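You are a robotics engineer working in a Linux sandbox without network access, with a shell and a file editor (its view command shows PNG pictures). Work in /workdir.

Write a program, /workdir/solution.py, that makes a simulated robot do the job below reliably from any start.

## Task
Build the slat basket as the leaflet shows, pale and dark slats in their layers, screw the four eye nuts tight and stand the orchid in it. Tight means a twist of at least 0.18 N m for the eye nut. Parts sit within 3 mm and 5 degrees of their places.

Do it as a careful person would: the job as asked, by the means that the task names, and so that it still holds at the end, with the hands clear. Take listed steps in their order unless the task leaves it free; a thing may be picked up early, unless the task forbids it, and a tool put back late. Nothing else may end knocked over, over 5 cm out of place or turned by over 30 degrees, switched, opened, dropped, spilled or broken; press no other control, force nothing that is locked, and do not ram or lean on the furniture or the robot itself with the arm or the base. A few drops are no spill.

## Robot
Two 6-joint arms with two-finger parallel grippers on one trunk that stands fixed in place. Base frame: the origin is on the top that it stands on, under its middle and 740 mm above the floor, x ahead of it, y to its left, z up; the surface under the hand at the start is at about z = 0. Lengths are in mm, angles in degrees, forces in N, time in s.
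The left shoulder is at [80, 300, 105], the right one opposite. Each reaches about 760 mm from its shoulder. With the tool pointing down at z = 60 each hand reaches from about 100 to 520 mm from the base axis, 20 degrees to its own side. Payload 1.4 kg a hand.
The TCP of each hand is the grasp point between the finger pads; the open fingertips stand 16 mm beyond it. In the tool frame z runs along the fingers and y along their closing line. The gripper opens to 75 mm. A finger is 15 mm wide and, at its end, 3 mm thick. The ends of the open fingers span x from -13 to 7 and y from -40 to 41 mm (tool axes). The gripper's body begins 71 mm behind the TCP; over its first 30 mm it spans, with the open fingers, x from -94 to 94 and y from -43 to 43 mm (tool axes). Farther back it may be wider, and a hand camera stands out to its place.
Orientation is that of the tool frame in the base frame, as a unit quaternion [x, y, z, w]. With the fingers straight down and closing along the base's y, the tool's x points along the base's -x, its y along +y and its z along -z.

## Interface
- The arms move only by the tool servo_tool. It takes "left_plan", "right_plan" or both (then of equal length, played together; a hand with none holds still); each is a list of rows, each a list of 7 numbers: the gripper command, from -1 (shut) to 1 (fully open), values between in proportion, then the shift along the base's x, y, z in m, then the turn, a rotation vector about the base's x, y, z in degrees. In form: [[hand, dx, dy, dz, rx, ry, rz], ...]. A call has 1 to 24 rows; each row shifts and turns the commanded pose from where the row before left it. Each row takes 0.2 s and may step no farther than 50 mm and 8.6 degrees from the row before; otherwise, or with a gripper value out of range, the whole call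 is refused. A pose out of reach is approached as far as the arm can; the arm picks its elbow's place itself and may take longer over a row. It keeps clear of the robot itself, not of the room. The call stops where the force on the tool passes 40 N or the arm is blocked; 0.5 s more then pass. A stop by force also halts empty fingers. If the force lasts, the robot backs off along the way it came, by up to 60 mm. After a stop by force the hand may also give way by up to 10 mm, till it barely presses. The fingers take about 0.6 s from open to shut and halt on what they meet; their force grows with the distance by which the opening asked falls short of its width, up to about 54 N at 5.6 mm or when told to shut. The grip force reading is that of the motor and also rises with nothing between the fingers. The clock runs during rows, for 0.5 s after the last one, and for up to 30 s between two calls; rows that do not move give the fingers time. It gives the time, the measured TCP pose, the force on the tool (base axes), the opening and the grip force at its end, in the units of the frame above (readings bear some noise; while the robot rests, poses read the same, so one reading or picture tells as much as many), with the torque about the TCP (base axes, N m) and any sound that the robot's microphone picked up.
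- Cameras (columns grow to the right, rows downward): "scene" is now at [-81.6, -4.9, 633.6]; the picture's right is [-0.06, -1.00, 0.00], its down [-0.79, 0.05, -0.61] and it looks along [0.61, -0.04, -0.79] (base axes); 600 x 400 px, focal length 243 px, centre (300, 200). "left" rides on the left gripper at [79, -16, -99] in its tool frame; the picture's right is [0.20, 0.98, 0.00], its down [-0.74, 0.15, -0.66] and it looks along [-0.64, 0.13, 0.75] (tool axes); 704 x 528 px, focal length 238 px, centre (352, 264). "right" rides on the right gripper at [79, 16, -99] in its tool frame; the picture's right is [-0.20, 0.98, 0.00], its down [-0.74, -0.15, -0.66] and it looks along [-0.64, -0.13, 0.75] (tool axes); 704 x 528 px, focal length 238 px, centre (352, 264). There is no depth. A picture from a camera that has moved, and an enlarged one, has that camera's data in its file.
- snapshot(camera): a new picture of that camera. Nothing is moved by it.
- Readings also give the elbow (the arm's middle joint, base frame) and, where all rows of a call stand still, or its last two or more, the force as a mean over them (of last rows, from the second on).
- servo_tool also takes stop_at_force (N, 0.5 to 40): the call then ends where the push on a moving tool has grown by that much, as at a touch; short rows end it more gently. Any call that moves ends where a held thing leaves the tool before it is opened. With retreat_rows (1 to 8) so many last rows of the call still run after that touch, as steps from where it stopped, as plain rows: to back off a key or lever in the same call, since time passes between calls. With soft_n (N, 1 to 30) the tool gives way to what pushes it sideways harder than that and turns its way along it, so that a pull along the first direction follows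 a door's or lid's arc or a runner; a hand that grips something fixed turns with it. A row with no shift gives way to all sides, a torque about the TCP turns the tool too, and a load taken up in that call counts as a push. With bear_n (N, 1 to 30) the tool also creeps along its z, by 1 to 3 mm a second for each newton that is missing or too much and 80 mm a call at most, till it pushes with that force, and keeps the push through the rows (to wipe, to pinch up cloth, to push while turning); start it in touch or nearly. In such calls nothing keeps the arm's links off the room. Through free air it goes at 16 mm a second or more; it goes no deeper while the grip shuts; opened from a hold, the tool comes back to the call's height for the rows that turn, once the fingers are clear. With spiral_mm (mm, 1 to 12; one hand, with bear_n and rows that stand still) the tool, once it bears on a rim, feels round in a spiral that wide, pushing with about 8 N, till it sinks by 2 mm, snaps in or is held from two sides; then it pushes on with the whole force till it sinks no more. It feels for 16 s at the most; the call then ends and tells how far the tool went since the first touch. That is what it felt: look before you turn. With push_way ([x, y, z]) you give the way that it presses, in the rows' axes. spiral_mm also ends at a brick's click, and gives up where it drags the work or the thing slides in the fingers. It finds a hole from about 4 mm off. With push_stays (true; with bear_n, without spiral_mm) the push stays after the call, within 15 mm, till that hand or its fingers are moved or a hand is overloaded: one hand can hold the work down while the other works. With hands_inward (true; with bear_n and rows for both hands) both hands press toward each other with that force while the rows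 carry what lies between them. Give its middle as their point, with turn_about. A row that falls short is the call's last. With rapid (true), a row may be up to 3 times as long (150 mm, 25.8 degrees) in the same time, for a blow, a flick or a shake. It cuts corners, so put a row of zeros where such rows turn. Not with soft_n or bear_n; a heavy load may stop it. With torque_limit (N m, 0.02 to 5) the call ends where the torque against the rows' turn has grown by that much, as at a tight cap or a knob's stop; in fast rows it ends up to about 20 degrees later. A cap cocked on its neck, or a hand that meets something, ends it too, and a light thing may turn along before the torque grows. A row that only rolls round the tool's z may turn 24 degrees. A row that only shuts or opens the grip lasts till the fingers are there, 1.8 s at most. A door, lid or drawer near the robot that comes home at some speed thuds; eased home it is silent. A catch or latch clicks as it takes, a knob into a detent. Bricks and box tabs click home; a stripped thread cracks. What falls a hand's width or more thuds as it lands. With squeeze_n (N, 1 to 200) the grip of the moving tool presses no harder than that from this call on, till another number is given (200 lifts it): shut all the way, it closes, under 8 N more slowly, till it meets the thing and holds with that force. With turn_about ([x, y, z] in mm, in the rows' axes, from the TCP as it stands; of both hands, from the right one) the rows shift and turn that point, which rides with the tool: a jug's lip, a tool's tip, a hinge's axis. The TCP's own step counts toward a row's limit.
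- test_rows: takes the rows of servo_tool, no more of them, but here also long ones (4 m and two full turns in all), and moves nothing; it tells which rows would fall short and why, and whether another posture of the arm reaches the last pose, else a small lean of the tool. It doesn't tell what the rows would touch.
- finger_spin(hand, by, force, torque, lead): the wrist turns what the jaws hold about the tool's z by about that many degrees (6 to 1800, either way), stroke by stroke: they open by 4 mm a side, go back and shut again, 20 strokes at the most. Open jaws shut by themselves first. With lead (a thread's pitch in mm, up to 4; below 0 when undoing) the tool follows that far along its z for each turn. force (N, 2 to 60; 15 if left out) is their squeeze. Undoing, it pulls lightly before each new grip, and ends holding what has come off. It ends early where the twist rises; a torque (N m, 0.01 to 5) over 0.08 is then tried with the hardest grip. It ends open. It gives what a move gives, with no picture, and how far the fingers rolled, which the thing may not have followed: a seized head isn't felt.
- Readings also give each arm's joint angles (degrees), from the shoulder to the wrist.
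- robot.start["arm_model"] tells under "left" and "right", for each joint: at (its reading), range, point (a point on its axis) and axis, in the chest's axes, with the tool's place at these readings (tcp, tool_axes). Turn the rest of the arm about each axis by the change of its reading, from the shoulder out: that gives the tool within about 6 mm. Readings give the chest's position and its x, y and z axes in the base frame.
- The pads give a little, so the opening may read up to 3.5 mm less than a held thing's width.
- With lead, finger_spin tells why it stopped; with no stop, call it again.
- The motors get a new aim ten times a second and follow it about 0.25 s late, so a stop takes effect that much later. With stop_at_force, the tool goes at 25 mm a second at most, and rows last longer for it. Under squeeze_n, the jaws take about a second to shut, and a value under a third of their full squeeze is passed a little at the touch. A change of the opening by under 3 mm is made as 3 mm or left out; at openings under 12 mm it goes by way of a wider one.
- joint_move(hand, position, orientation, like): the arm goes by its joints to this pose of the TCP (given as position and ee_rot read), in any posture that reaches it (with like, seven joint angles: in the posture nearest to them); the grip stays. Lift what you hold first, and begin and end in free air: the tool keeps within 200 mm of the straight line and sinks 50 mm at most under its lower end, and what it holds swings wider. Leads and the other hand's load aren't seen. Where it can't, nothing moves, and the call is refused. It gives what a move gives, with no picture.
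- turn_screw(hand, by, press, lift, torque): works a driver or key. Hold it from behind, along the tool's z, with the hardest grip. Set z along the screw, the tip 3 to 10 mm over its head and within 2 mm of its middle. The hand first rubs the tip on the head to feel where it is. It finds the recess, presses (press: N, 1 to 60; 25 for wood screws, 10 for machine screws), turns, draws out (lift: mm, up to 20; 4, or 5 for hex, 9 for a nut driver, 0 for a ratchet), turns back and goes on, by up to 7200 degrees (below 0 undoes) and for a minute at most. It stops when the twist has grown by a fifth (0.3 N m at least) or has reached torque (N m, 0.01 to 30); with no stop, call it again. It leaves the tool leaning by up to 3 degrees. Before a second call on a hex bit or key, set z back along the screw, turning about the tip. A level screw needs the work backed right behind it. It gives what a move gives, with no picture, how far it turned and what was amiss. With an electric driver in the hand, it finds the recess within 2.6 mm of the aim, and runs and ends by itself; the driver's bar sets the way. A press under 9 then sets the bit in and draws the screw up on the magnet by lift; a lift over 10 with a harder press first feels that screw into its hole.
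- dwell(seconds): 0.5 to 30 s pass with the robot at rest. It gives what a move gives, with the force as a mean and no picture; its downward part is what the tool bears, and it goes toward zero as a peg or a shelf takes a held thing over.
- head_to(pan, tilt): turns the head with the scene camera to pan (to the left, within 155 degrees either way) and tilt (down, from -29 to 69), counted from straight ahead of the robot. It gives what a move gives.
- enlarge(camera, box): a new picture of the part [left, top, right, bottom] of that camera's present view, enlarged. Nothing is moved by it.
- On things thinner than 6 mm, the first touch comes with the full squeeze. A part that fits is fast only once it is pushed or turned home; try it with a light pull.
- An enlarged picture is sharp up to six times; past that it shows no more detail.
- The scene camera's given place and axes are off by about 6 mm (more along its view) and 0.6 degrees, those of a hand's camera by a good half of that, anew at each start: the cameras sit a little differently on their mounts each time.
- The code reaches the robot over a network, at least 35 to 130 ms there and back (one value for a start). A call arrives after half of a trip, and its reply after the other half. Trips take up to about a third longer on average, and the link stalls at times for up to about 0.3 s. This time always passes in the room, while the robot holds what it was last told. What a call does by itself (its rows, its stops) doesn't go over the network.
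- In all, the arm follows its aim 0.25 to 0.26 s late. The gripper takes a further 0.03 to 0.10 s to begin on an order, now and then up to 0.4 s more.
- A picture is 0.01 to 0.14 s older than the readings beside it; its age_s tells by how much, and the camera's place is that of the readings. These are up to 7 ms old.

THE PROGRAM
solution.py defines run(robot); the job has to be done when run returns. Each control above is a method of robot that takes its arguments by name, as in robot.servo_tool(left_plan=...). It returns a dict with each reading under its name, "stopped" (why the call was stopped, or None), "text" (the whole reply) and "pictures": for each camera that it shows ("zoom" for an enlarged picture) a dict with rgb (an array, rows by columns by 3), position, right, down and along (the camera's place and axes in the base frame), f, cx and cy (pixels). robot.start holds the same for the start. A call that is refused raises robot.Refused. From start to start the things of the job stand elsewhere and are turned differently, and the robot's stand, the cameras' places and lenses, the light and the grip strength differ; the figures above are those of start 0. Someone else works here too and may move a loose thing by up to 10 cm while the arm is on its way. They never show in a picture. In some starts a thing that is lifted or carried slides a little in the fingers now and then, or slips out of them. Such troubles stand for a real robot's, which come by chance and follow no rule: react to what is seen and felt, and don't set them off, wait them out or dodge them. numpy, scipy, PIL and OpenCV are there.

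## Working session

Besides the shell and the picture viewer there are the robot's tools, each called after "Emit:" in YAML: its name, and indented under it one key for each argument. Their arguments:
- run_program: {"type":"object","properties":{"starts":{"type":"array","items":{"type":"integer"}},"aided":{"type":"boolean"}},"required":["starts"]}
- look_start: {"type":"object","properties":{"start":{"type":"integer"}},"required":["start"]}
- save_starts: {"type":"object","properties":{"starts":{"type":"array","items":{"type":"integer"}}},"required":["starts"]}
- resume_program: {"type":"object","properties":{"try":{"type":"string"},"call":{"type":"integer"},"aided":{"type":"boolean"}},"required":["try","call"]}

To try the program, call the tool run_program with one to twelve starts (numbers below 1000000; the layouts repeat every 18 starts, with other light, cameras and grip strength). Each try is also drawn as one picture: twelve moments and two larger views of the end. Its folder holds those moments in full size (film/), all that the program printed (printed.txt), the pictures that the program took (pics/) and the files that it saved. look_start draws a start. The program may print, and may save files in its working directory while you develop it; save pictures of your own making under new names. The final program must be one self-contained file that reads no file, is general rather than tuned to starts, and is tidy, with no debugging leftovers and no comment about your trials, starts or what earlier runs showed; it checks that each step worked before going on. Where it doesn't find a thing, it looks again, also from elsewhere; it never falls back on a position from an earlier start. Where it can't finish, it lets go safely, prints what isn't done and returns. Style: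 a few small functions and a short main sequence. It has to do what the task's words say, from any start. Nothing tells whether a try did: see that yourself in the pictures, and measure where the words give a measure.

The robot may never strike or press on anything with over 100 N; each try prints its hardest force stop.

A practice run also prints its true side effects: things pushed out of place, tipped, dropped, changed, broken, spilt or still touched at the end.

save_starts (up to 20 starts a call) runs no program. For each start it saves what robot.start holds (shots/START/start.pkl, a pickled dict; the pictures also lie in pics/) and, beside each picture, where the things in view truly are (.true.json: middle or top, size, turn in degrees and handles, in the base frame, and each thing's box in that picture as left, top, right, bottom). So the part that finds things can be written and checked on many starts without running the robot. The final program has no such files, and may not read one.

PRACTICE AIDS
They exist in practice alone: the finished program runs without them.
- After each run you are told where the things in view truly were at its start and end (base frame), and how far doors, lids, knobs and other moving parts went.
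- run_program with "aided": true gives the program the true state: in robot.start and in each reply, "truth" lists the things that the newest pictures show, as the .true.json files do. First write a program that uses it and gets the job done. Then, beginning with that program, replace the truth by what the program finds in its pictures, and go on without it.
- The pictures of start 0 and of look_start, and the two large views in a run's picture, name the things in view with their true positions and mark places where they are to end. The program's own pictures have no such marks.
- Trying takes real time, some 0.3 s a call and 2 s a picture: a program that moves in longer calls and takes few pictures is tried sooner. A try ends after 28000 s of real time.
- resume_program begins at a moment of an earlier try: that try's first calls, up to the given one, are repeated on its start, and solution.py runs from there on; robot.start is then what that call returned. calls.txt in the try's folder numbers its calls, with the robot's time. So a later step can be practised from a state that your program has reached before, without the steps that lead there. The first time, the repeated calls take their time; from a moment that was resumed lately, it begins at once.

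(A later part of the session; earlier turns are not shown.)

Emit:
run_program:
  starts: [3054,3055,3056,3058,3059,3060,3061,3062,3063,3064,3065,3085]

```text
start 3054: the program ran to its end; ended at 2358 s after 1159 calls; force stops 0; side effects: none; picture: runs/055_start3054/film.png
truly, at the start (base frame, mm): pale slat middle [337.0, 155.0, 7.0], turned 170.0 degrees; pale slat middle [323.0, 105.0, 7.0], turned 1.0 degrees; pale slat middle [410.0, 374.0, 7.0], turned 155.0 degrees; pale slat middle [323.0, 205.0, 7.0], turned -1.0 degrees; dark slat middle [250.0, -250.0, 7.0], turned 16.0 degrees; dark slat middle [266.0, -315.0, 7.0], turned 3.0 degrees; dark slat middle [283.0, -367.0, 7.0], turned 2.0 degrees; dark slat middle [315.0, -409.0, 7.0], turned -2.0 degrees; pale slat middle [425.0, 264.0, 7.0], turned -8.0 degrees; pale slat middle [192.0, 298.0, 7.0], turned 49.0 degrees; pale slat middle [465.0, 135.0, 7.0], turned -93.0 degrees; pale slat middle [215.0, 34.0, 7.0], turned 18.0 degrees; dark slat middle [327.0, -550.0, 7.0], turned 92.0 degrees; dark slat middle [440.0, -357.0, 7.0], turned -80.0 degrees; basket orchid middle [656.0, -400.0, 72.0], turned -66.0 degrees; eye nut middle [524.0, -321.0, 7.0], turned 155.0 degrees
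truly, at the end (base frame, mm): pale slat middle [379.0, -43.0, 30.0], turned 179.0 degrees; pale slat middle [377.0, -168.0, 86.0], turned -1.0 degrees; pale slat middle [440.0, -105.0, 100.0], turned 89.0 degrees; pale slat middle [316.0, -104.0, 44.0], turned -91.0 degrees; dark slat middle [379.0, -44.0, 114.0], turned -1.0 degrees; dark slat middle [377.0, -168.0, 114.0], turned -1.0 degrees; dark slat middle [377.0, -168.0, 58.0], turned -1.0 degrees; dark slat middle [440.0, -107.0, 72.0], turned 89.0 degrees; pale slat middle [379.0, -43.0, 86.0], turned 0.0 degrees; pale slat middle [316.0, -105.0, 100.0], turned -91.0 degrees; pale slat middle [440.0, -107.0, 44.0], turned -91.0 degrees; pale slat middle [377.0, -168.0, 30.0], turned -1.0 degrees; dark slat middle [379.0, -43.0, 58.0], turned 179.0 degrees; dark slat middle [316.0, -105.0, 72.0], turned 90.0 degrees; basket orchid middle [378.0, -102.0, 108.0], turned 89.0 degrees; eye nut middle [315.0, -166.0, 140.0], turned 25.0 degrees

start 3055: the program ran to its end; ended at 2683 s after 1296 calls; force stops 0; side effects: none; picture: runs/055_start3055/film.png
truly, at the start (base frame, mm): pale slat middle [505.0, -135.0, 7.0], turned 103.0 degrees; pale slat middle [132.0, -89.0, 7.0], turned 16.0 degrees; pale slat middle [344.0, 56.0, 7.0], turned 19.0 degrees; pale slat middle [375.0, 279.0, 7.0], turned 19.0 degrees; dark slat middle [211.0, -251.0, 7.0], turned -103.0 degrees; dark slat middle [304.0, -397.0, 7.0], turned 58.0 degrees; dark slat middle [240.0, -656.0, 7.0], turned -146.0 degrees; dark slat middle [318.0, -523.0, 7.0], turned -6.0 degrees; pale slat middle [222.0, 155.0, 7.0], turned 16.0 degrees; pale slat middle [457.0, 216.0, 7.0], turned -2.0 degrees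; pale slat middle [466.0, 98.0, 7.0], turned 97.0 degrees; pale slat middle [536.0, 101.0, 7.0], turned -88.0 degrees; dark slat middle [323.0, -565.0, 7.0], turned 0.0 degrees; dark slat middle [514.0, -374.0, 7.0], turned -84.0 degrees; basket orchid middle [610.0, -476.0, 72.0], turned -7.0 degrees; eye nut middle [576.0, -581.0, 7.0], turned -1.0 degrees
truly, at the end (base frame, mm): pale slat middle [440.0, -207.0, 44.0], turned 89.0 degrees; pale slat middle [376.0, -268.0, 30.0], turned -1.0 degrees; pale slat middle [379.0, -144.0, 30.0], turned -1.0 degrees; pale slat middle [439.0, -207.0, 100.0], turned -91.0 degrees; dark slat middle [378.0, -143.0, 114.0], turned 179.0 degrees; dark slat middle [376.0, -268.0, 58.0], turned -1.0 degrees; dark slat middle [316.0, -205.0, 72.0], turned 89.0 degrees; dark slat middle [378.0, -143.0, 58.0], turned -1.0 degrees; pale slat middle [315.0, -205.0, 44.0], turned 89.0 degrees; pale slat middle [378.0, -143.0, 86.0], turned 179.0 degrees; pale slat middle [376.0, -267.0, 86.0], turned -2.0 degrees; pale slat middle [316.0, -204.0, 100.0], turned -91.0 degrees; dark slat middle [439.0, -207.0, 72.0], turned 89.0 degrees; dark slat middle [376.0, -267.0, 114.0], turned -1.0 degrees; basket orchid middle [379.0, -201.0, 108.0], turned 91.0 degrees; eye nut middle [441.0, -144.0, 140.0], turned 57.0 degrees
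Trouble: the right arm was stopped: stopped in row 9 (right hand): the held thing left the tool; the commanded pose is now the measured one
Trouble: the right arm was stopped: stopped in row 11 (right hand): the held thing left the tool; the commanded pose is now the measured one

start 3056: the program ran to its end; ended at 2491 s after 1172 calls; force stops 0; side effects: none; picture: runs/055_start3056/film.png
truly, at the start (base frame, mm): pale slat middle [276.0, 43.0, 7.0], turned 18.0 degrees; pale slat middle [327.0, 112.0, 7.0], turned -2.0 degrees; pale slat middle [322.0, 160.0, 7.0], turned -4.0 degrees; pale slat middle [241.0, 231.0, 7.0], turned -166.0 degrees; dark slat middle [320.0, -239.0, 7.0], turned 7.0 degrees; dark slat middle [236.0, -295.0, 7.0], turned 10.0 degrees; dark slat middle [336.0, -357.0, 7.0], turned -1.0 degrees; dark slat middle [225.0, -409.0, 7.0], turned 12.0 degrees; pale slat middle [479.0, 349.0, 7.0], turned -54.0 degrees; pale slat middle [259.0, 323.0, 7.0], turned -2.0 degrees; pale slat middle [451.0, 135.0, 7.0], turned -92.0 degrees; pale slat middle [507.0, 142.0, 7.0], turned 79.0 degrees; dark slat middle [281.0, -533.0, 7.0], turned -120.0 degrees; dark slat middle [460.0, -332.0, 7.0], turned -76.0 degrees; basket orchid middle [548.0, -388.0, 72.0], turned -168.0 degrees; eye nut middle [482.0, 24.0, 7.0], turned -134.0 degrees
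truly, at the end (base frame, mm): pale slat middle [378.0, -167.0, 30.0], turned -1.0 degrees; pale slat middle [380.0, -43.0, 30.0], turned -1.0 degrees; pale slat middle [441.0, -106.0, 100.0], turned 89.0 degrees; pale slat middle [378.0, -168.0, 86.0], turned -1.0 degrees; dark slat middle [317.0, -105.0, 72.0], turned 89.0 degrees; dark slat middle [380.0, -44.0, 114.0], turned -1.0 degrees; dark slat middle [379.0, -43.0, 58.0], turned -1.0 degrees; dark slat middle [377.0, -168.0, 58.0], turned -1.0 degrees; pale slat middle [316.0, -103.0, 44.0], turned -90.0 degrees; pale slat middle [317.0, -105.0, 100.0], turned -91.0 degrees; pale slat middle [441.0, -106.0, 44.0], turned -91.0 degrees; pale slat middle [379.0, -42.0, 86.0], turned 179.0 degrees; dark slat middle [441.0, -107.0, 72.0], turned 89.0 degrees; dark slat middle [378.0, -168.0, 114.0], turned 179.0 degrees; basket orchid middle [380.0, -109.0, 108.0], turned -90.0 degrees; eye nut middle [439.0, -168.0, 140.0], turned 103.0 degrees

start 3058: the program ran to its end; ended at 2323 s after 1149 calls; force stops 0; side effects: none; picture: runs/055_start3058/film.png
truly, at the start (base frame, mm): pale slat middle [254.0, 35.0, 7.0], turned 11.0 degrees; pale slat middle [284.0, 102.0, 7.0], turned 10.0 degrees; pale slat middle [273.0, 174.0, 7.0], turned -1.0 degrees; pale slat middle [453.0, 310.0, 7.0], turned -175.0 degrees; dark slat middle [331.0, -283.0, 7.0], turned -159.0 degrees; dark slat middle [178.0, -129.0, 7.0], turned 91.0 degrees; dark slat middle [287.0, -372.0, 7.0], turned -3.0 degrees; dark slat middle [399.0, -446.0, 7.0], turned 0.0 degrees; pale slat middle [266.0, 302.0, 7.0], turned -16.0 degrees; pale slat middle [366.0, 247.0, 7.0], turned 179.0 degrees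; pale slat middle [449.0, 123.0, 7.0], turned -91.0 degrees; pale slat middle [497.0, 69.0, 7.0], turned -87.0 degrees; dark slat middle [312.0, -609.0, 7.0], turned -12.0 degrees; dark slat middle [461.0, -327.0, 7.0], turned -105.0 degrees; basket orchid middle [549.0, -528.0, 72.0], turned -172.0 degrees; eye nut middle [536.0, -381.0, 7.0], turned -35.0 degrees
truly, at the end (base frame, mm): pale slat middle [380.0, -43.0, 30.0], turned -1.0 degrees; pale slat middle [377.0, -168.0, 30.0], turned -1.0 degrees; pale slat middle [440.0, -106.0, 44.0], turned 89.0 degrees; pale slat middle [440.0, -107.0, 100.0], turned 89.0 degrees; dark slat middle [440.0, -107.0, 72.0], turned -91.0 degrees; dark slat middle [377.0, -168.0, 58.0], turned -1.0 degrees; dark slat middle [379.0, -43.0, 58.0], turned -1.0 degrees; dark slat middle [317.0, -105.0, 72.0], turned 89.0 degrees; pale slat middle [316.0, -104.0, 100.0], turned -91.0 degrees; pale slat middle [380.0, -42.0, 86.0], turned 179.0 degrees; pale slat middle [377.0, -168.0, 86.0], turned 179.0 degrees; pale slat middle [316.0, -103.0, 44.0], turned -91.0 degrees; dark slat middle [377.0, -167.0, 114.0], turned -1.0 degrees; dark slat middle [378.0, -44.0, 114.0], turned 179.0 degrees; basket orchid middle [379.0, -107.0, 108.0], turned -89.0 degrees; eye nut middle [441.0, -44.0, 140.0], turned -100.0 degrees
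Trouble: the right arm was stopped: stopped in row 12 (right hand): the held thing left the tool; the commanded pose is now the measured one

start 3059: the program ran to its end; ended at 3372 s after 1547 calls; force stops 0; side effects: none; picture: runs/055_start3059/film.png
truly, at the start (base frame, mm): pale slat middle [502.0, 277.0, 7.0], turned 74.0 degrees; pale slat middle [178.0, 9.0, 7.0], turned -104.0 degrees; pale slat middle [296.0, 93.0, 7.0], turned -55.0 degrees; pale slat middle [242.0, 396.0, 7.0], turned 21.0 degrees; dark slat middle [275.0, -234.0, 7.0], turned -2.0 degrees; dark slat middle [315.0, -303.0, 7.0], turned -15.0 degrees; dark slat middle [264.0, -368.0, 7.0], turned 6.0 degrees; dark slat middle [301.0, -433.0, 7.0], turned -1.0 degrees; pale slat middle [205.0, 205.0, 7.0], turned -10.0 degrees; pale slat middle [340.0, 326.0, 7.0], turned 4.0 degrees; pale slat middle [396.0, 173.0, 7.0], turned -82.0 degrees; pale slat middle [505.0, -1.0, 7.0], turned 102.0 degrees; dark slat middle [217.0, -558.0, 7.0], turned 99.0 degrees; dark slat middle [428.0, -340.0, 7.0], turned -90.0 degrees; basket orchid middle [535.0, -407.0, 72.0], turned -17.0 degrees; eye nut middle [642.0, -406.0, 7.0], turned -126.0 degrees
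truly, at the end (base frame, mm): pale slat middle [379.0, -42.0, 86.0], turned 0.0 degrees; pale slat middle [377.0, -167.0, 30.0], turned 179.0 degrees; pale slat middle [380.0, -44.0, 30.0], turned 179.0 degrees; pale slat middle [439.0, -105.0, 100.0], turned -91.0 degrees; dark slat middle [379.0, -43.0, 114.0], turned 0.0 degrees; dark slat middle [379.0, -43.0, 58.0], turned -1.0 degrees; dark slat middle [377.0, -167.0, 58.0], turned -1.0 degrees; dark slat middle [440.0, -106.0, 72.0], turned 89.0 degrees; pale slat middle [317.0, -105.0, 100.0], turned -91.0 degrees; pale slat middle [316.0, -103.0, 44.0], turned -91.0 degrees; pale slat middle [439.0, -106.0, 44.0], turned -91.0 degrees; pale slat middle [378.0, -167.0, 86.0], turned -1.0 degrees; dark slat middle [317.0, -105.0, 72.0], turned -91.0 degrees; dark slat middle [377.0, -167.0, 114.0], turned 179.0 degrees; basket orchid middle [378.0, -102.0, 108.0], turned 88.0 degrees; eye nut middle [441.0, -44.0, 140.0], turned 78.0 degrees
Trouble: the right arm was stopped: stopped in row 9 (right hand): the held thing left the tool; the commanded pose is now the measured one
Trouble: the right arm was stopped: stopped in row 12 (right hand): the held thing left the tool; the commanded pose is now the measured one
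Trouble: the right arm was stopped: stopped in row 8 (right hand): the held thing left the tool; the commanded pose is now the measured one
Trouble: the right arm was stopped: stopped in row 9 (right hand): the held thing left the tool; the commanded pose is now the measured one
Trouble: the right arm was stopped: stopped in row 3 (right hand): the held thing left the tool; the commanded pose is now the measured one

start 3060: the program ran to its end; ended at 2257 s after 1122 calls; force stops 0; side effects: none; picture: runs/055_start3060/film.png
truly, at the start (base frame, mm): pale slat middle [278.0, 14.0, 7.0], turned 4.0 degrees; pale slat middle [362.0, 109.0, 7.0], turned -6.0 degrees; pale slat middle [331.0, 155.0, 7.0], turned 2.0 degrees; pale slat middle [302.0, 203.0, 7.0], turned 179.0 degrees; dark slat middle [182.0, -151.0, 7.0], turned -82.0 degrees; dark slat middle [311.0, -293.0, 7.0], turned -9.0 degrees; dark slat middle [298.0, -364.0, 7.0], turned -5.0 degrees; dark slat middle [266.0, -424.0, 7.0], turned -5.0 degrees; pale slat middle [270.0, 254.0, 7.0], turned 10.0 degrees; pale slat middle [363.0, 314.0, 7.0], turned -3.0 degrees; pale slat middle [426.0, 399.0, 7.0], turned 1.0 degrees; pale slat middle [511.0, 158.0, 7.0], turned -101.0 degrees; dark slat middle [262.0, -506.0, 7.0], turned 178.0 degrees; dark slat middle [472.0, -551.0, 7.0], turned 10.0 degrees; basket orchid middle [612.0, -359.0, 72.0], turned -1.0 degrees; eye nut middle [480.0, -330.0, 7.0], turned -37.0 degrees
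truly, at the end (base frame, mm): pale slat middle [378.0, -168.0, 86.0], turned -1.0 degrees; pale slat middle [376.0, -168.0, 30.0], turned -1.0 degrees; pale slat middle [441.0, -106.0, 44.0], turned 89.0 degrees; pale slat middle [317.0, -103.0, 44.0], turned 89.0 degrees; dark slat middle [377.0, -168.0, 58.0], turned 179.0 degrees; dark slat middle [317.0, -105.0, 72.0], turned 89.0 degrees; dark slat middle [441.0, -107.0, 72.0], turned 89.0 degrees; dark slat middle [379.0, -43.0, 58.0], turned -1.0 degrees; pale slat middle [380.0, -42.0, 30.0], turned -1.0 degrees; pale slat middle [380.0, -43.0, 86.0], turned -1.0 degrees; pale slat middle [441.0, -105.0, 100.0], turned -91.0 degrees; pale slat middle [317.0, -105.0, 100.0], turned -91.0 degrees; dark slat middle [378.0, -168.0, 114.0], turned 179.0 degrees; dark slat middle [378.0, -44.0, 114.0], turned -1.0 degrees; basket orchid middle [378.0, -102.0, 108.0], turned 89.0 degrees; eye nut middle [441.0, -44.0, 140.0], turned 69.0 degrees

start 3061: the program ran to its end; ended at 2362 s after 1157 calls; force stops 0; side effects: none; picture: runs/055_start3061/film.png
truly, at the start (base frame, mm): pale slat middle [531.0, 204.0, 7.0], turned -87.0 degrees; pale slat middle [310.0, 37.0, 7.0], turned -10.0 degrees; pale slat middle [218.0, 139.0, 7.0], turned -5.0 degrees; pale slat middle [290.0, 91.0, 7.0], turned 1.0 degrees; dark slat middle [249.0, -279.0, 7.0], turned -22.0 degrees; dark slat middle [517.0, -356.0, 7.0], turned 94.0 degrees; dark slat middle [308.0, -351.0, 7.0], turned -2.0 degrees; dark slat middle [235.0, -408.0, 7.0], turned -168.0 degrees; pale slat middle [327.0, 272.0, 7.0], turned 2.0 degrees; pale slat middle [480.0, 312.0, 7.0], turned -83.0 degrees; pale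 slat middle [470.0, 117.0, 7.0], turned -84.0 degrees; pale slat middle [389.0, 398.0, 7.0], turned -63.0 degrees; dark slat middle [339.0, -464.0, 7.0], turned 3.0 degrees; dark slat middle [316.0, -566.0, 7.0], turned 144.0 degrees; basket orchid middle [450.0, -543.0, 72.0], turned -100.0 degrees; eye nut middle [661.0, -402.0, 7.0], turned -93.0 degrees
truly, at the end (base frame, mm): pale slat middle [317.0, -104.0, 100.0], turned -91.0 degrees; pale slat middle [378.0, -168.0, 30.0], turned -1.0 degrees; pale slat middle [440.0, -107.0, 44.0], turned 90.0 degrees; pale slat middle [380.0, -44.0, 30.0], turned -1.0 degrees; dark slat middle [378.0, -168.0, 58.0], turned -1.0 degrees; dark slat middle [378.0, -44.0, 114.0], turned 179.0 degrees; dark slat middle [440.0, -107.0, 72.0], turned 89.0 degrees; dark slat middle [380.0, -44.0, 58.0], turned 179.0 degrees; pale slat middle [378.0, -168.0, 86.0], turned 179.0 degrees; pale slat middle [380.0, -43.0, 86.0], turned -1.0 degrees; pale slat middle [317.0, -104.0, 44.0], turned -91.0 degrees; pale slat middle [440.0, -107.0, 100.0], turned -91.0 degrees; dark slat middle [317.0, -105.0, 72.0], turned 89.0 degrees; dark slat middle [378.0, -166.0, 114.0], turned 179.0 degrees; basket orchid middle [378.0, -103.0, 108.0], turned 88.0 degrees; eye nut middle [439.0, -168.0, 140.0], turned 105.0 degrees

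start 3062: the program ran to its end; ended at 2700 s after 1307 calls; force stops 0; side effects: none; picture: runs/055_start3062/film.png
truly, at the start (base frame, mm): pale slat middle [311.0, -17.0, 7.0], turned 0.0 degrees; pale slat middle [282.0, 68.0, 7.0], turned 2.0 degrees; pale slat middle [307.0, 105.0, 7.0], turned 0.0 degrees; pale slat middle [307.0, 359.0, 7.0], turned 40.0 degrees; dark slat middle [266.0, -298.0, 7.0], turned -9.0 degrees; dark slat middle [310.0, -368.0, 7.0], turned 3.0 degrees; dark slat middle [348.0, -418.0, 7.0], turned 3.0 degrees; dark slat middle [343.0, -468.0, 7.0], turned 1.0 degrees; pale slat middle [267.0, 193.0, 7.0], turned -13.0 degrees; pale slat middle [239.0, 261.0, 7.0], turned -3.0 degrees; pale slat middle [421.0, 97.0, 7.0], turned -92.0 degrees; pale slat middle [473.0, 99.0, 7.0], turned -98.0 degrees; dark slat middle [295.0, -511.0, 7.0], turned -3.0 degrees; dark slat middle [594.0, -549.0, 7.0], turned 93.0 degrees; basket orchid middle [492.0, -514.0, 72.0], turned -10.0 degrees; eye nut middle [404.0, -284.0, 7.0], turned 96.0 degrees
truly, at the end (base frame, mm): pale slat middle [377.0, -218.0, 30.0], turned -1.0 degrees; pale slat middle [380.0, -94.0, 30.0], turned -1.0 degrees; pale slat middle [441.0, -157.0, 44.0], turned -91.0 degrees; pale slat middle [380.0, -94.0, 86.0], turned -1.0 degrees; dark slat middle [376.0, -218.0, 58.0], turned -1.0 degrees; dark slat middle [379.0, -94.0, 58.0], turned -1.0 degrees; dark slat middle [378.0, -218.0, 114.0], turned -1.0 degrees; dark slat middle [316.0, -155.0, 72.0], turned 89.0 degrees; pale slat middle [376.0, -218.0, 86.0], turned 179.0 degrees; pale slat middle [440.0, -157.0, 100.0], turned -91.0 degrees; pale slat middle [317.0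, -154.0, 44.0], turned -91.0 degrees; pale slat middle [317.0, -155.0, 100.0], turned -91.0 degrees; dark slat middle [439.0, -157.0, 72.0], turned 89.0 degrees; dark slat middle [380.0, -94.0, 114.0], turned 179.0 degrees; basket orchid middle [378.0, -153.0, 108.0], turned 90.0 degrees; eye nut middle [317.0, -92.0, 140.0], turned 28.0 degrees
Trouble: the right arm was stopped: stopped in row 9 (right hand): the held thing left the tool; the commanded pose is now the measured one
Trouble: the right arm was stopped: stopped in row 14 (right hand): the held thing left the tool; the commanded pose is now the measured one
Trouble: the right arm was stopped: stopped in row 6 (right hand): the held thing left the tool; the commanded pose is now the measured one

start 3063: the program ran to its end; ended at 2378 s after 1153 calls; force stops 0; side effects: none; picture: runs/055_start3063/film.png
truly, at the start (base frame, mm): pale slat middle [244.0, -59.0, 7.0], turned 13.0 degrees; pale slat middle [228.0, 3.0, 7.0], turned -179.0 degrees; pale slat middle [316.0, 40.0, 7.0], turned 0.0 degrees; pale slat middle [308.0, 83.0, 7.0], turned -4.0 degrees; dark slat middle [283.0, -359.0, 7.0], turned 5.0 degrees; dark slat middle [309.0, -413.0, 7.0], turned 4.0 degrees; dark slat middle [307.0, -464.0, 7.0], turned 7.0 degrees; dark slat middle [303.0, -514.0, 7.0], turned -3.0 degrees; pale slat middle [193.0, 145.0, 7.0], turned -5.0 degrees; pale slat middle [256.0, 265.0, 7.0], turned 176.0 degrees; pale slat middle [438.0, 64.0, 7.0], turned 94.0 degrees; pale slat middle [519.0, -30.0, 7.0], turned -91.0 degrees; dark slat middle [270.0, -646.0, 7.0], turned -32.0 degrees; dark slat middle [437.0, -404.0, 7.0], turned 103.0 degrees; basket orchid middle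 [472.0, -681.0, 72.0], turned -26.0 degrees; eye nut middle [539.0, -579.0, 7.0], turned 139.0 degrees
truly, at the end (base frame, mm): pale slat middle [376.0, -268.0, 30.0], turned -1.0 degrees; pale slat middle [379.0, -144.0, 86.0], turned 179.0 degrees; pale slat middle [379.0, -143.0, 30.0], turned -2.0 degrees; pale slat middle [440.0, -207.0, 44.0], turned 89.0 degrees; dark slat middle [376.0, -267.0, 58.0], turned -1.0 degrees; dark slat middle [378.0, -143.0, 58.0], turned -1.0 degrees; dark slat middle [440.0, -207.0, 72.0], turned 89.0 degrees; dark slat middle [317.0, -204.0, 72.0], turned 89.0 degrees; pale slat middle [316.0, -203.0, 44.0], turned 88.0 degrees; pale slat middle [317.0, -204.0, 100.0], turned 89.0 degrees; pale slat middle [377.0, -267.0, 86.0], turned -1.0 degrees; pale slat middle [440.0, -207.0, 100.0], turned -91.0 degrees; dark slat middle [378.0, -267.0, 114.0], turned -1.0 degrees; dark slat middle [379.0, -144.0, 114.0], turned 179.0 degrees; basket orchid middle [378.0, -203.0, 108.0], turned 89.0 degrees; eye nut middle [317.0, -142.0, 140.0], turned -161.0 degrees
Trouble: the right arm was stopped: stopped in row 9 (right hand): the held thing left the tool; the commanded pose is now the measured one

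start 3064: the program ran to its end; ended at 2495 s after 1202 calls; force stops 0; side effects: none; picture: runs/055_start3064/film.png
truly, at the start (base frame, mm): pale slat middle [287.0, -42.0, 7.0], turned 0.0 degrees; pale slat middle [208.0, 16.0, 7.0], turned 5.0 degrees; pale slat middle [444.0, 165.0, 7.0], turned 101.0 degrees; pale slat middle [299.0, 98.0, 7.0], turned -3.0 degrees; dark slat middle [282.0, -328.0, 7.0], turned -9.0 degrees; dark slat middle [271.0, -394.0, 7.0], turned -5.0 degrees; dark slat middle [301.0, -444.0, 7.0], turned 2.0 degrees; dark slat middle [260.0, -506.0, 7.0], turned 1.0 degrees; pale slat middle [323.0, 184.0, 7.0], turned -16.0 degrees; pale slat middle [118.0, 137.0, 7.0], turned -21.0 degrees; pale slat middle [353.0, -87.0, 7.0], turned -1.0 degrees; pale slat middle [508.0, 66.0, 7.0], turned -83.0 degrees; dark slat middle [206.0, -655.0, 7.0], turned -64.0 degrees; dark slat middle [424.0, -494.0, 7.0], turned 100.0 degrees; basket orchid middle [566.0, -604.0, 72.0], turned -79.0 degrees; eye nut middle [406.0, -678.0, 7.0], turned -16.0 degrees
truly, at the end (base frame, mm): pale slat middle [377.0, -267.0, 30.0], turned -1.0 degrees; pale slat middle [379.0, -144.0, 30.0], turned -1.0 degrees; pale slat middle [316.0, -205.0, 100.0], turned 89.0 degrees; pale slat middle [316.0, -205.0, 44.0], turned 89.0 degrees; dark slat middle [316.0, -205.0, 72.0], turned 89.0 degrees; dark slat middle [376.0, -268.0, 58.0], turned -1.0 degrees; dark slat middle [379.0, -144.0, 58.0], turned -1.0 degrees; dark slat middle [440.0, -207.0, 72.0], turned 89.0 degrees; pale slat middle [379.0, -144.0, 86.0], turned 179.0 degrees; pale slat middle [378.0, -268.0, 86.0], turned 179.0 degrees; pale slat middle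 [441.0, -207.0, 44.0], turned -91.0 degrees; pale slat middle [440.0, -207.0, 100.0], turned -91.0 degrees; dark slat middle [377.0, -268.0, 114.0], turned -1.0 degrees; dark slat middle [379.0, -144.0, 114.0], turned 179.0 degrees; basket orchid middle [378.0, -202.0, 108.0], turned 90.0 degrees; eye nut middle [439.0, -268.0, 140.0], turned -124.0 degrees

start 3065: the program ran to its end; ended at 2328 s after 1150 calls; force stops 0; side effects: none; picture: runs/055_start3065/film.png
truly, at the start (base frame, mm): pale slat middle [171.0, -27.0, 7.0], turned -164.0 degrees; pale slat middle [225.0, 110.0, 7.0], turned 6.0 degrees; pale slat middle [300.0, 164.0, 7.0], turned 1.0 degrees; pale slat middle [323.0, 205.0, 7.0], turned -1.0 degrees; dark slat middle [198.0, -226.0, 7.0], turned 0.0 degrees; dark slat middle [207.0, -304.0, 7.0], turned 13.0 degrees; dark slat middle [328.0, -363.0, 7.0], turned -4.0 degrees; dark slat middle [278.0, -539.0, 7.0], turned -154.0 degrees; pale slat middle [155.0, 230.0, 7.0], turned 102.0 degrees; pale slat middle [420.0, 355.0, 7.0], turned 56.0 degrees; pale slat middle [435.0, 85.0, 7.0], turned 85.0 degrees; pale slat middle [499.0, 170.0, 7.0], turned 96.0 degrees; dark slat middle [234.0, -428.0, 7.0], turned 16.0 degrees; dark slat middle [477.0, -405.0, 7.0], turned 2.0 degrees; basket orchid middle [473.0, -479.0, 72.0], turned -14.0 degrees; eye nut middle [360.0, -416.0, 7.0], turned -9.0 degrees
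truly, at the end (base frame, mm): pale slat middle [316.0, -104.0, 44.0], turned -91.0 degrees; pale slat middle [377.0, -168.0, 30.0], turned -1.0 degrees; pale slat middle [440.0, -107.0, 44.0], turned 89.0 degrees; pale slat middle [380.0, -44.0, 86.0], turned -1.0 degrees; dark slat middle [317.0, -105.0, 72.0], turned 89.0 degrees; dark slat middle [378.0, -168.0, 114.0], turned -1.0 degrees; dark slat middle [378.0, -44.0, 58.0], turned -1.0 degrees; dark slat middle [439.0, -107.0, 72.0], turned -91.0 degrees; pale slat middle [378.0, -168.0, 86.0], turned -1.0 degrees; pale slat middle [316.0, -105.0, 100.0], turned -90.0 degrees; pale slat middle [378.0, -43.0, 30.0], turned -1.0 degrees; pale slat middle [440.0, -106.0, 100.0], turned 89.0 degrees; dark slat middle [377.0, -168.0, 58.0], turned -1.0 degrees; dark slat middle [380.0, -44.0, 114.0], turned -1.0 degrees; basket orchid middle [379.0, -102.0, 108.0], turned 88.0 degrees; eye nut middle [439.0, -168.0, 140.0], turned 106.0 degrees

start 3085: the program ran to its end; ended at 4200 s after 1892 calls; force stops 0; side effects: none; picture: runs/055_start3085/film.png
truly, at the start (base frame, mm): pale slat middle [333.0, 337.0, 7.0], turned -161.0 degrees; pale slat middle [303.0, 410.0, 7.0], turned -5.0 degrees; pale slat middle [306.0, 465.0, 7.0], turned -2.0 degrees; pale slat middle [323.0, 505.0, 7.0], turned -1.0 degrees; dark slat middle [264.0, 43.0, 7.0], turned -170.0 degrees; dark slat middle [305.0, -22.0, 7.0], turned 3.0 degrees; dark slat middle [311.0, -67.0, 7.0], turned 1.0 degrees; dark slat middle [320.0, -128.0, 7.0], turned 177.0 degrees; pale slat middle [188.0, 582.0, 7.0], turned -13.0 degrees; pale slat middle [164.0, 695.0, 7.0], turned -16.0 degrees; pale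 slat middle [492.0, 601.0, 7.0], turned 137.0 degrees; pale slat middle [471.0, 380.0, 7.0], turned -71.0 degrees; dark slat middle [164.0, -139.0, 7.0], turned 74.0 degrees; dark slat middle [443.0, -38.0, 7.0], turned -94.0 degrees; basket orchid middle [353.0, -289.0, 72.0], turned 89.0 degrees; eye nut middle [387.0, -171.0, 7.0], turned 160.0 degrees
truly, at the end (base frame, mm): pale slat middle [379.0, 258.0, 30.0], turned 179.0 degrees; pale slat middle [378.0, 134.0, 30.0], turned -1.0 degrees; pale slat middle [441.0, 195.0, 44.0], turned -91.0 degrees; pale slat middle [378.0, 134.0, 86.0], turned -1.0 degrees; dark slat middle [378.0, 134.0, 58.0], turned 179.0 degrees; dark slat middle [379.0, 258.0, 58.0], turned -1.0 degrees; dark slat middle [441.0, 195.0, 72.0], turned -91.0 degrees; dark slat middle [378.0, 134.0, 114.0], turned 179.0 degrees; pale slat middle [317.0, 197.0, 44.0], turned -91.0 degrees; pale slat middle [441.0, 195.0, 100.0], turned 89.0 degrees; pale slat middle [317.0, 197.0, 100.0], turned 89.0 degrees; pale slat middle [380.0, 258.0, 86.0], turned -1.0 degrees; dark slat middle [317.0, 197.0, 72.0], turned 89.0 degrees; dark slat middle [378.0, 258.0, 114.0], turned -1.0 degrees; basket orchid middle [381.0, 193.0, 108.0], turned -90.0 degrees; eye nut middle [315.0, 134.0, 140.0], turned 143.0 degrees
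Trouble: no dark slat was found
Trouble: the left arm was stopped: stopped in row 4 (left hand): the held thing left the tool; the commanded pose is now the measured one
Trouble: the left arm was stopped: stopped in row 12 (left hand): the held thing left the tool; the commanded pose is now the measured one
Trouble: the right arm was stopped: stopped in row 24 (right hand): the held thing left the tool; the commanded pose is now the measured one
Trouble: no clear way was found for the right arm
Trouble: something lies where the orchid was to be put
Trouble: no clear way was found for the left arm
Trouble: no clear way was found for the left arm
Trouble: something lies where the orchid was to be put
```

```bash
cd /workdir; cat /tmp/chk51.py; cat dev/ends2.py; ls runs/055_start3085; cat runs/055_start3085/printed.txt
```

```text
import numpy as np
# (tone, x, y, z, yaw) of the slats, then the orchid's middle and yaw
D={
3013:("p441,196,44,89 p379,135,30,0 p380,259,30,0 p380,134,86,0 d379,135,58,180 d380,259,58,0 d442,197,72,-90 d379,257,114,180 p317,197,44,-90 p442,197,100,90 p318,196,100,90 p380,258,86,0 d318,197,72,90 d380,134,114,1",(380,193,-87)),
3050:("p377,-168,30,-1 p379,-44,30,-1 p440,-106,44,-91 p316,-103,44,89 d378,-43,114,179 d377,-167,114,-1 d379,-44,58,-1 d317,-105,72,89 p316,-104,100,-91 p440,-106,100,89 p377,-167,86,180 p379,-43,86,0 d377,-167,58,-1 d440,-107,72,-91",(380,-108,-89)),
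3036:("p440,-106,44,89 p380,-43,30,-1 p440,-107,100,89 p317,-103,44,-91 d378,-43,114,-1 d377,-168,114,-1 d377,-168,58,-1 d439,-107,72,89 p379,-43,86,-1 p316,-105,100,-92 p377,-167,86,179 p377,-168,30,-1 d379,-44,58,179 d316,-105,72,-91",(378,-102,90)),
3037:("p379,-144,30,-1 p377,-268,30,-1 p439,-207,44,89 p440,-207,100,-91 d439,-207,72,-91 d376,-268,58,-1 d378,-268,114,-1 d378,-144,58,-1 p316,-205,44,89 p379,-144,86,179 p378,-267,86,-1 p317,-205,100,-91 d316,-205,72,89 d380,-144,114,-1",(379,-202,88)),
3038:("p377,-168,30,-1 p379,-44,30,-1 p440,-106,44,89 p377,-167,86,179 d378,-167,114,0 d316,-104,72,89 d379,-43,58,-1 d377,-168,58,-1 p379,-43,86,-1 p440,-106,100,-91 p316,-103,44,-91 p316,-105,100,-91 d439,-106,72,89 d378,-43,114,-1",(379,-107,-90)),
3039:("p328,-94,30,-1 p390,-157,44,89 p266,-155,44,-91 p327,-218,30,-1 d330,-94,114,-1 d267,-155,72,89 d326,-218,58,-1 d327,-218,114,-1 p267,-155,100,-91 p390,-157,100,89 p327,-218,86,179 p330,-94,86,179 d329,-94,58,179 d390,-157,72,89",(328,-152,89)),
3040:("p377,-167,30,-2 p378,-42,30,-1 p440,-106,44,89 p440,-105,100,89 d440,-106,72,-91 d377,-167,58,-1 d378,-43,58,-1 d317,-104,72,89 p316,-104,100,-91 p380,-42,86,179 p378,-167,86,179 p316,-103,44,-91 d377,-167,114,0 d378,-43,114,180",(380,-108,-91)),
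3041:("p379,-43,86,0 p377,-168,30,179 p378,-44,30,179 p317,-105,100,-91 d379,-44,114,-1 d378,-44,58,-1 d377,-167,58,-1 d440,-106,72,90 p440,-105,100,89 p316,-104,44,-90 p439,-107,44,-91 p378,-166,86,0 d317,-105,72,-91 d378,-167,114,180",(378,-102,88)),
3042:("p441,-105,44,-91 p377,-168,30,-1 p380,-42,30,-1 p316,-103,44,89 d378,-167,58,179 d317,-105,72,89 d440,-106,72,89 d380,-44,58,-1 p378,-168,86,179 p380,-42,86,-1 p440,-105,100,-91 p316,-105,100,-91 d377,-168,114,179 d379,-44,114,-1",(379,-103,86)),
3043:("p317,-105,100,-91 p378,-168,30,-1 p441,-107,44,89 p379,-43,30,-2 d380,-44,114,-1 d378,-168,114,179 d379,-43,58,-1 d378,-168,58,179 p378,-168,86,179 p380,-43,86,-1 p317,-103,44,-91 p440,-106,100,-91 d440,-107,72,89 d316,-104,72,-91",(379,-103,89)),
3044:("p376,-218,30,-1 p380,-93,30,-1 p440,-157,44,-91 p378,-93,86,-1 d376,-217,58,-1 d379,-93,58,-1 d315,-154,72,89 d376,-218,114,-1 p376,-218,86,179 p316,-155,100,-91 p316,-153,44,-91 p439,-156,100,-91 d439,-156,72,89 d378,-94,114,179",(378,-155,91)),
}
for s,(txt,o) in D.items():
    it=txt.split(); P=np.array([[float(v) for v in t[1:].split(',')] for t in it]); tone=[t[0] for t in it]
    c=P[:,:2].mean(0); yaw=np.mean((P[:,3]+45)%90-45); a=np.radians(yaw); R=np.array([[np.cos(a),-np.sin(a)],[np.sin(a),np.cos(a)]])
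    L=(P[:,:2]-c)@R; k=np.abs(L).argmax(1); N=np.zeros_like(L); N[np.arange(14),k]=62*np.sign(L[np.arange(14),k])
    layers=''.join(''.join(sorted(set(t for t,z in zip(tone,P[:,2]) if z==h))) for h in range(30,115,14))
    pot=np.array(o[:2])-3*np.array([np.cos(np.radians(o[2])),np.sin(np.radians(o[2]))])
    print(s,layers,'slats max %.1f mm %.1f deg'%(np.linalg.norm(L-N,axis=1).max(),np.abs((P[:,3]+45)%90-45-yaw).max()),'pot %.1f mm %.1f deg'%(np.linalg.norm(pot-c),abs((o[2]+45)%90-45-yaw)))
import sys,glob,os,numpy as np
from PIL import Image,ImageDraw
run=sys.argv[1]; ds=[f'/workdir/runs/{run}_start{s}' for s in sys.argv[2:]]
W=Image.new('RGB',(2*704,((len(ds)+1)//2)*528))
for k,d in enumerate(ds):
    f=sorted(glob.glob(d+'/pics/*.png'),key=lambda f:int(os.path.basename(f).split('_')[0]))[-1]
    t=Image.open(f).convert('RGB').resize((704,528)); ImageDraw.Draw(t).text((3,3),os.path.basename(d)+' '+os.path.basename(f),fill=(255,255,0))
    W.paste(t,(k%2*704,k//2*528))
W.save('/tmp/ends.png')
calls.txt
film
film.png
pics
printed.txt
solution.py
Trouble: no dark slat was found
Trouble: the left arm was stopped: stopped in row 4 (left hand): the held thing left the tool; the commanded pose is now the measured one
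Trouble: the left arm was stopped: stopped in row 12 (left hand): the held thing left the tool; the commanded pose is now the measured one
Trouble: the right arm was stopped: stopped in row 24 (right hand): the held thing left the tool; the commanded pose is now the measured one
Trouble: no clear way was found for the right arm
Trouble: something lies where the orchid was to be put
Trouble: no clear way was found for the left arm
Trouble: no clear way was found for the left arm
Trouble: something lies where the orchid was to be put
```

View /workdir/runs/055_start3085/film.png

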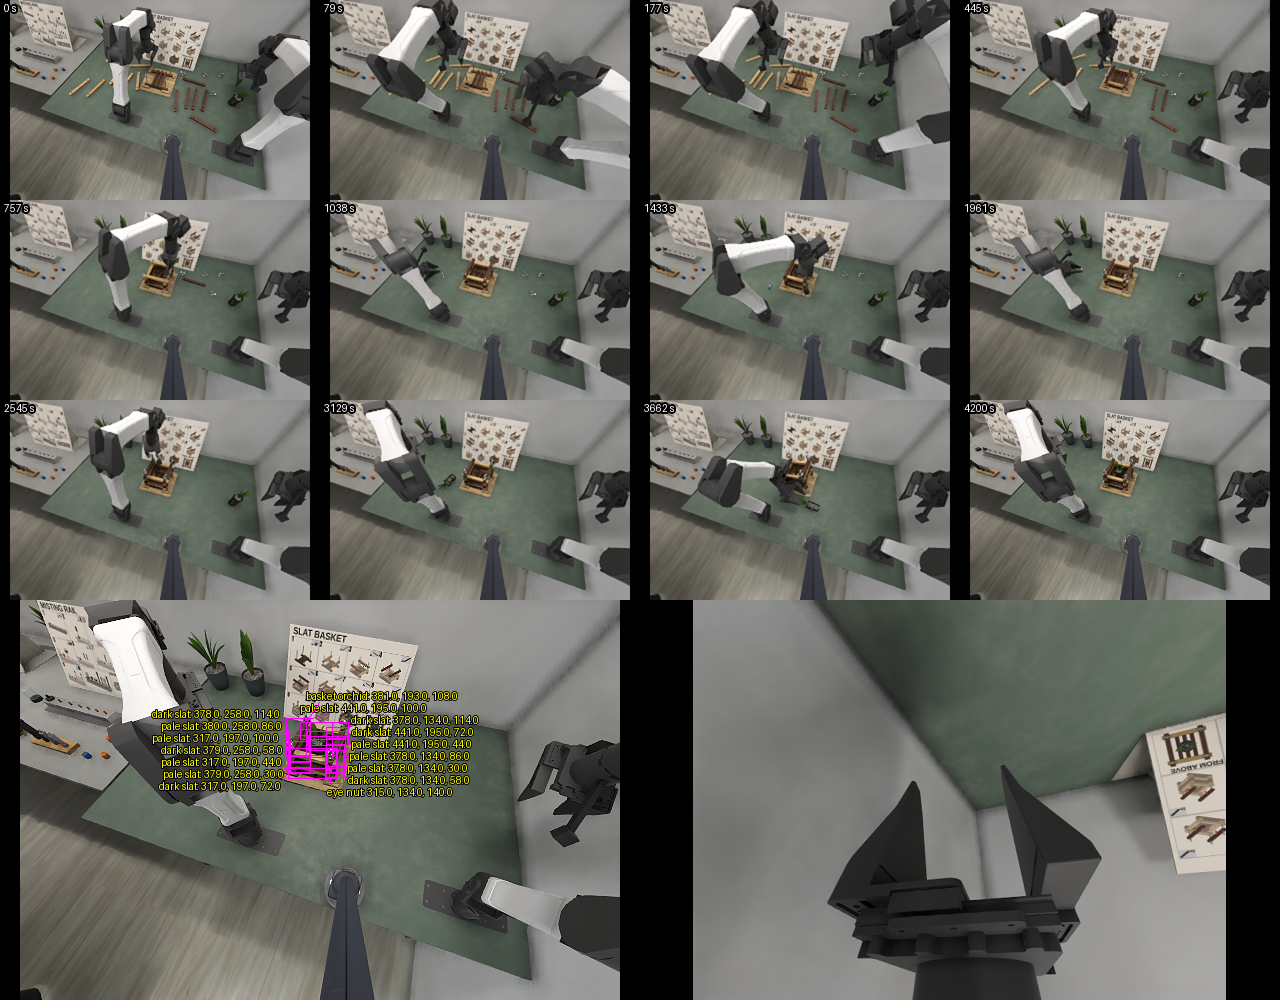

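```bash
cd /workdir/dev; cat > /tmp/chk55.py <<'EOF'
import numpy as np
D={
3054:("p379,-43,30,179 p377,-168,86,-1 p440,-105,100,89 p316,-104,44,-91 d379,-44,114,-1 d377,-168,114,-1 d377,-168,58,-1 d440,-107,72,89 p379,-43,86,0 p316,-105,100,-91 p440,-107,44,-91 p377,-168,30,-1 d379,-43,58,179 d316,-105,72,90",(378,-102,89)),
3055:("p440,-207,44,89 p376,-268,30,-1 p379,-144,30,-1 p439,-207,100,-91 d378,-143,114,179 d376,-268,58,-1 d316,-205,72,89 d378,-143,58,-1 p315,-205,44,89 p378,-143,86,179 p376,-267,86,-2 p316,-204,100,-91 d439,-207,72,89 d376,-267,114,-1",(379,-201,91)),
3056:("p378,-167,30,-1 p380,-43,30,-1 p441,-106,100,89 p378,-168,86,-1 d317,-105,72,89 d380,-44,114,-1 d379,-43,58,-1 d377,-168,58,-1 p316,-103,44,-90 p317,-105,100,-91 p441,-106,44,-91 p379,-42,86,179 d441,-107,72,89 d378,-168,114,179",(380,-109,-90)),
3058:("p380,-43,30,-1 p377,-168,30,-1 p440,-106,44,89 p440,-107,100,89 d440,-107,72,-91 d377,-168,58,-1 d379,-43,58,-1 d317,-105,72,89 p316,-104,100,-91 p380,-42,86,179 p377,-168,86,179 p316,-103,44,-91 d377,-167,114,-1 d378,-44,114,179",(379,-107,-89)),
3059:("p379,-42,86,0 p377,-167,30,179 p380,-44,30,179 p439,-105,100,-91 d379,-43,114,0 d379,-43,58,-1 d377,-167,58,-1 d440,-106,72,89 p317,-105,100,-91 p316,-103,44,-91 p439,-106,44,-91 p378,-167,86,-1 d317,-105,72,-91 d377,-167,114,179",(378,-102,88)),
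3060:("p378,-168,86,-1 p376,-168,30,-1 p441,-106,44,89 p317,-103,44,89 d377,-168,58,179 d317,-105,72,89 d441,-107,72,89 d379,-43,58,-1 p380,-42,30,-1 p380,-43,86,-1 p441,-105,100,-91 p317,-105,100,-91 d378,-168,114,179 d378,-44,114,-1",(378,-102,89)),
3061:("p317,-104,100,-91 p378,-168,30,-1 p440,-107,44,90 p380,-44,30,-1 d378,-168,58,-1 d378,-44,114,179 d440,-107,72,89 d380,-44,58,179 p378,-168,86,179 p380,-43,86,-1 p317,-104,44,-91 p440,-107,100,-91 d317,-105,72,89 d378,-166,114,179",(378,-103,88)),
3062:("p377,-218,30,-1 p380,-94,30,-1 p441,-157,44,-91 p380,-94,86,-1 d376,-218,58,-1 d379,-94,58,-1 d378,-218,114,-1 d316,-155,72,89 p376,-218,86,179 p440,-157,100,-91 p317,-154,44,-91 p317,-155,100,-91 d439,-157,72,89 d380,-94,114,179",(378,-153,90)),
3063:("p376,-268,30,-1 p379,-144,86,179 p379,-143,30,-2 p440,-207,44,89 d376,-267,58,-1 d378,-143,58,-1 d440,-207,72,89 d317,-204,72,89 p316,-203,44,88 p317,-204,100,89 p377,-267,86,-1 p440,-207,100,-91 d378,-267,114,-1 d379,-144,114,179",(378,-203,89)),
3064:("p377,-267,30,-1 p379,-144,30,-1 p316,-205,100,89 p316,-205,44,89 d316,-205,72,89 d376,-268,58,-1 d379,-144,58,-1 d440,-207,72,89 p379,-144,86,179 p378,-268,86,179 p441,-207,44,-91 p440,-207,100,-91 d377,-268,114,-1 d379,-144,114,179",(378,-202,90)),
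3065:("p316,-104,44,-91 p377,-168,30,-1 p440,-107,44,89 p380,-44,86,-1 d317,-105,72,89 d378,-168,114,-1 d378,-44,58,-1 d439,-107,72,-91 p378,-168,86,-1 p316,-105,100,-90 p378,-43,30,-1 p440,-106,100,89 d377,-168,58,-1 d380,-44,114,-1",(379,-102,88)),
3085:("p379,258,30,179 p378,134,30,-1 p441,195,44,-91 p378,134,86,-1 d378,134,58,179 d379,258,58,-1 d441,195,72,-91 d378,134,114,179 p317,197,44,-91 p441,195,100,89 p317,197,100,89 p380,258,86,-1 d317,197,72,89 d378,258,114,-1",(381,193,-90)),
}
EOF
sed -n '/^for s,/,$p' /tmp/chk51.py >> /tmp/chk55.py; python3 /tmp/chk55.py
python3 ends2.py 055 3054 3055 3056 3058 3059 3060; cp /tmp/ends.png /tmp/ends_a.png; python3 ends2.py 055 3061 3062 3063 3064 3065 3085; cp /tmp/ends.png /tmp/ends_b.png
cd ../runs; head -c 600 055_start3059/calls.txt; for d in 055_*; do echo $d $(grep -ci thud $d/calls.txt) $(grep -ci "crack" $d/calls.txt); done
```

```text
3054 ppddppd slats max 1.5 mm 0.9 deg pot 0.6 mm 0.1 deg
3055 ppddppd slats max 0.9 mm 0.9 deg pot 2.4 mm 2.1 deg
3056 ppddppd slats max 1.5 mm 0.9 deg pot 1.4 mm 0.9 deg
3058 ppddppd slats max 1.6 mm 0.0 deg pot 1.6 mm 2.0 deg
3059 ppddppd slats max 1.5 mm 0.9 deg pot 0.2 mm 1.1 deg
3060 ppddppd slats max 1.8 mm 0.0 deg pot 0.7 mm 0.0 deg
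3061 ppddppd slats max 1.7 mm 0.9 deg pot 0.8 mm 1.1 deg
3062 ppddppd slats max 1.3 mm 0.0 deg pot 0.3 mm 1.0 deg
3063 ppddppd slats max 1.3 mm 0.9 deg pot 0.6 mm 0.1 deg
3064 ppddppd slats max 1.0 mm 0.0 deg pot 0.9 mm 1.0 deg
3065 ppddppd slats max 1.4 mm 0.9 deg pot 1.1 mm 1.1 deg
3085 ppddppd slats max 1.8 mm 0.0 deg pot 2.3 mm 1.0 deg
1 1.2 s servo_tool
2 3.3 s servo_tool
3 5.1 s servo_tool
4 6.1 s servo_tool
5 7.6 s servo_tool
6 11.0 s servo_tool
7 12.8 s servo_tool
8 16.1 s servo_tool
9 18.1 s servo_tool
10 18.2 s snapshot
11 19.4 s enlarge
12 22.1 s servo_tool
13 22.2 s enlarge
14 22.4 s enlarge
15 25.6 s servo_tool
16 25.7 s enlarge
17 25.8 s enlarge
18 29.1 s servo_tool
19 29.2 s enlarge
20 29.3 s enlarge
21 33.9 s servo_tool
22 34.0 s enlarge
23 34.1 s enlarge
24 37.9 s servo_tool
25 38.0 s enlarge
26 38.2 s enlarge
27 42.4 s servo_tool
28 42.5 s enlarge
29 42.6 s enlarge
30 46.0 s servo_tool
31 46.1 s enlarge
32 46.2055_start3054 0 0
055_start3055 0 0
055_start3056 0 0
055_start3058 0 0
055_start3059 0 0
055_start3060 0 0
055_start3061 0 0
055_start3062 0 0
055_start3063 0 0
055_start3064 0 0
055_start3065 0 0
055_start3085 0 0
```

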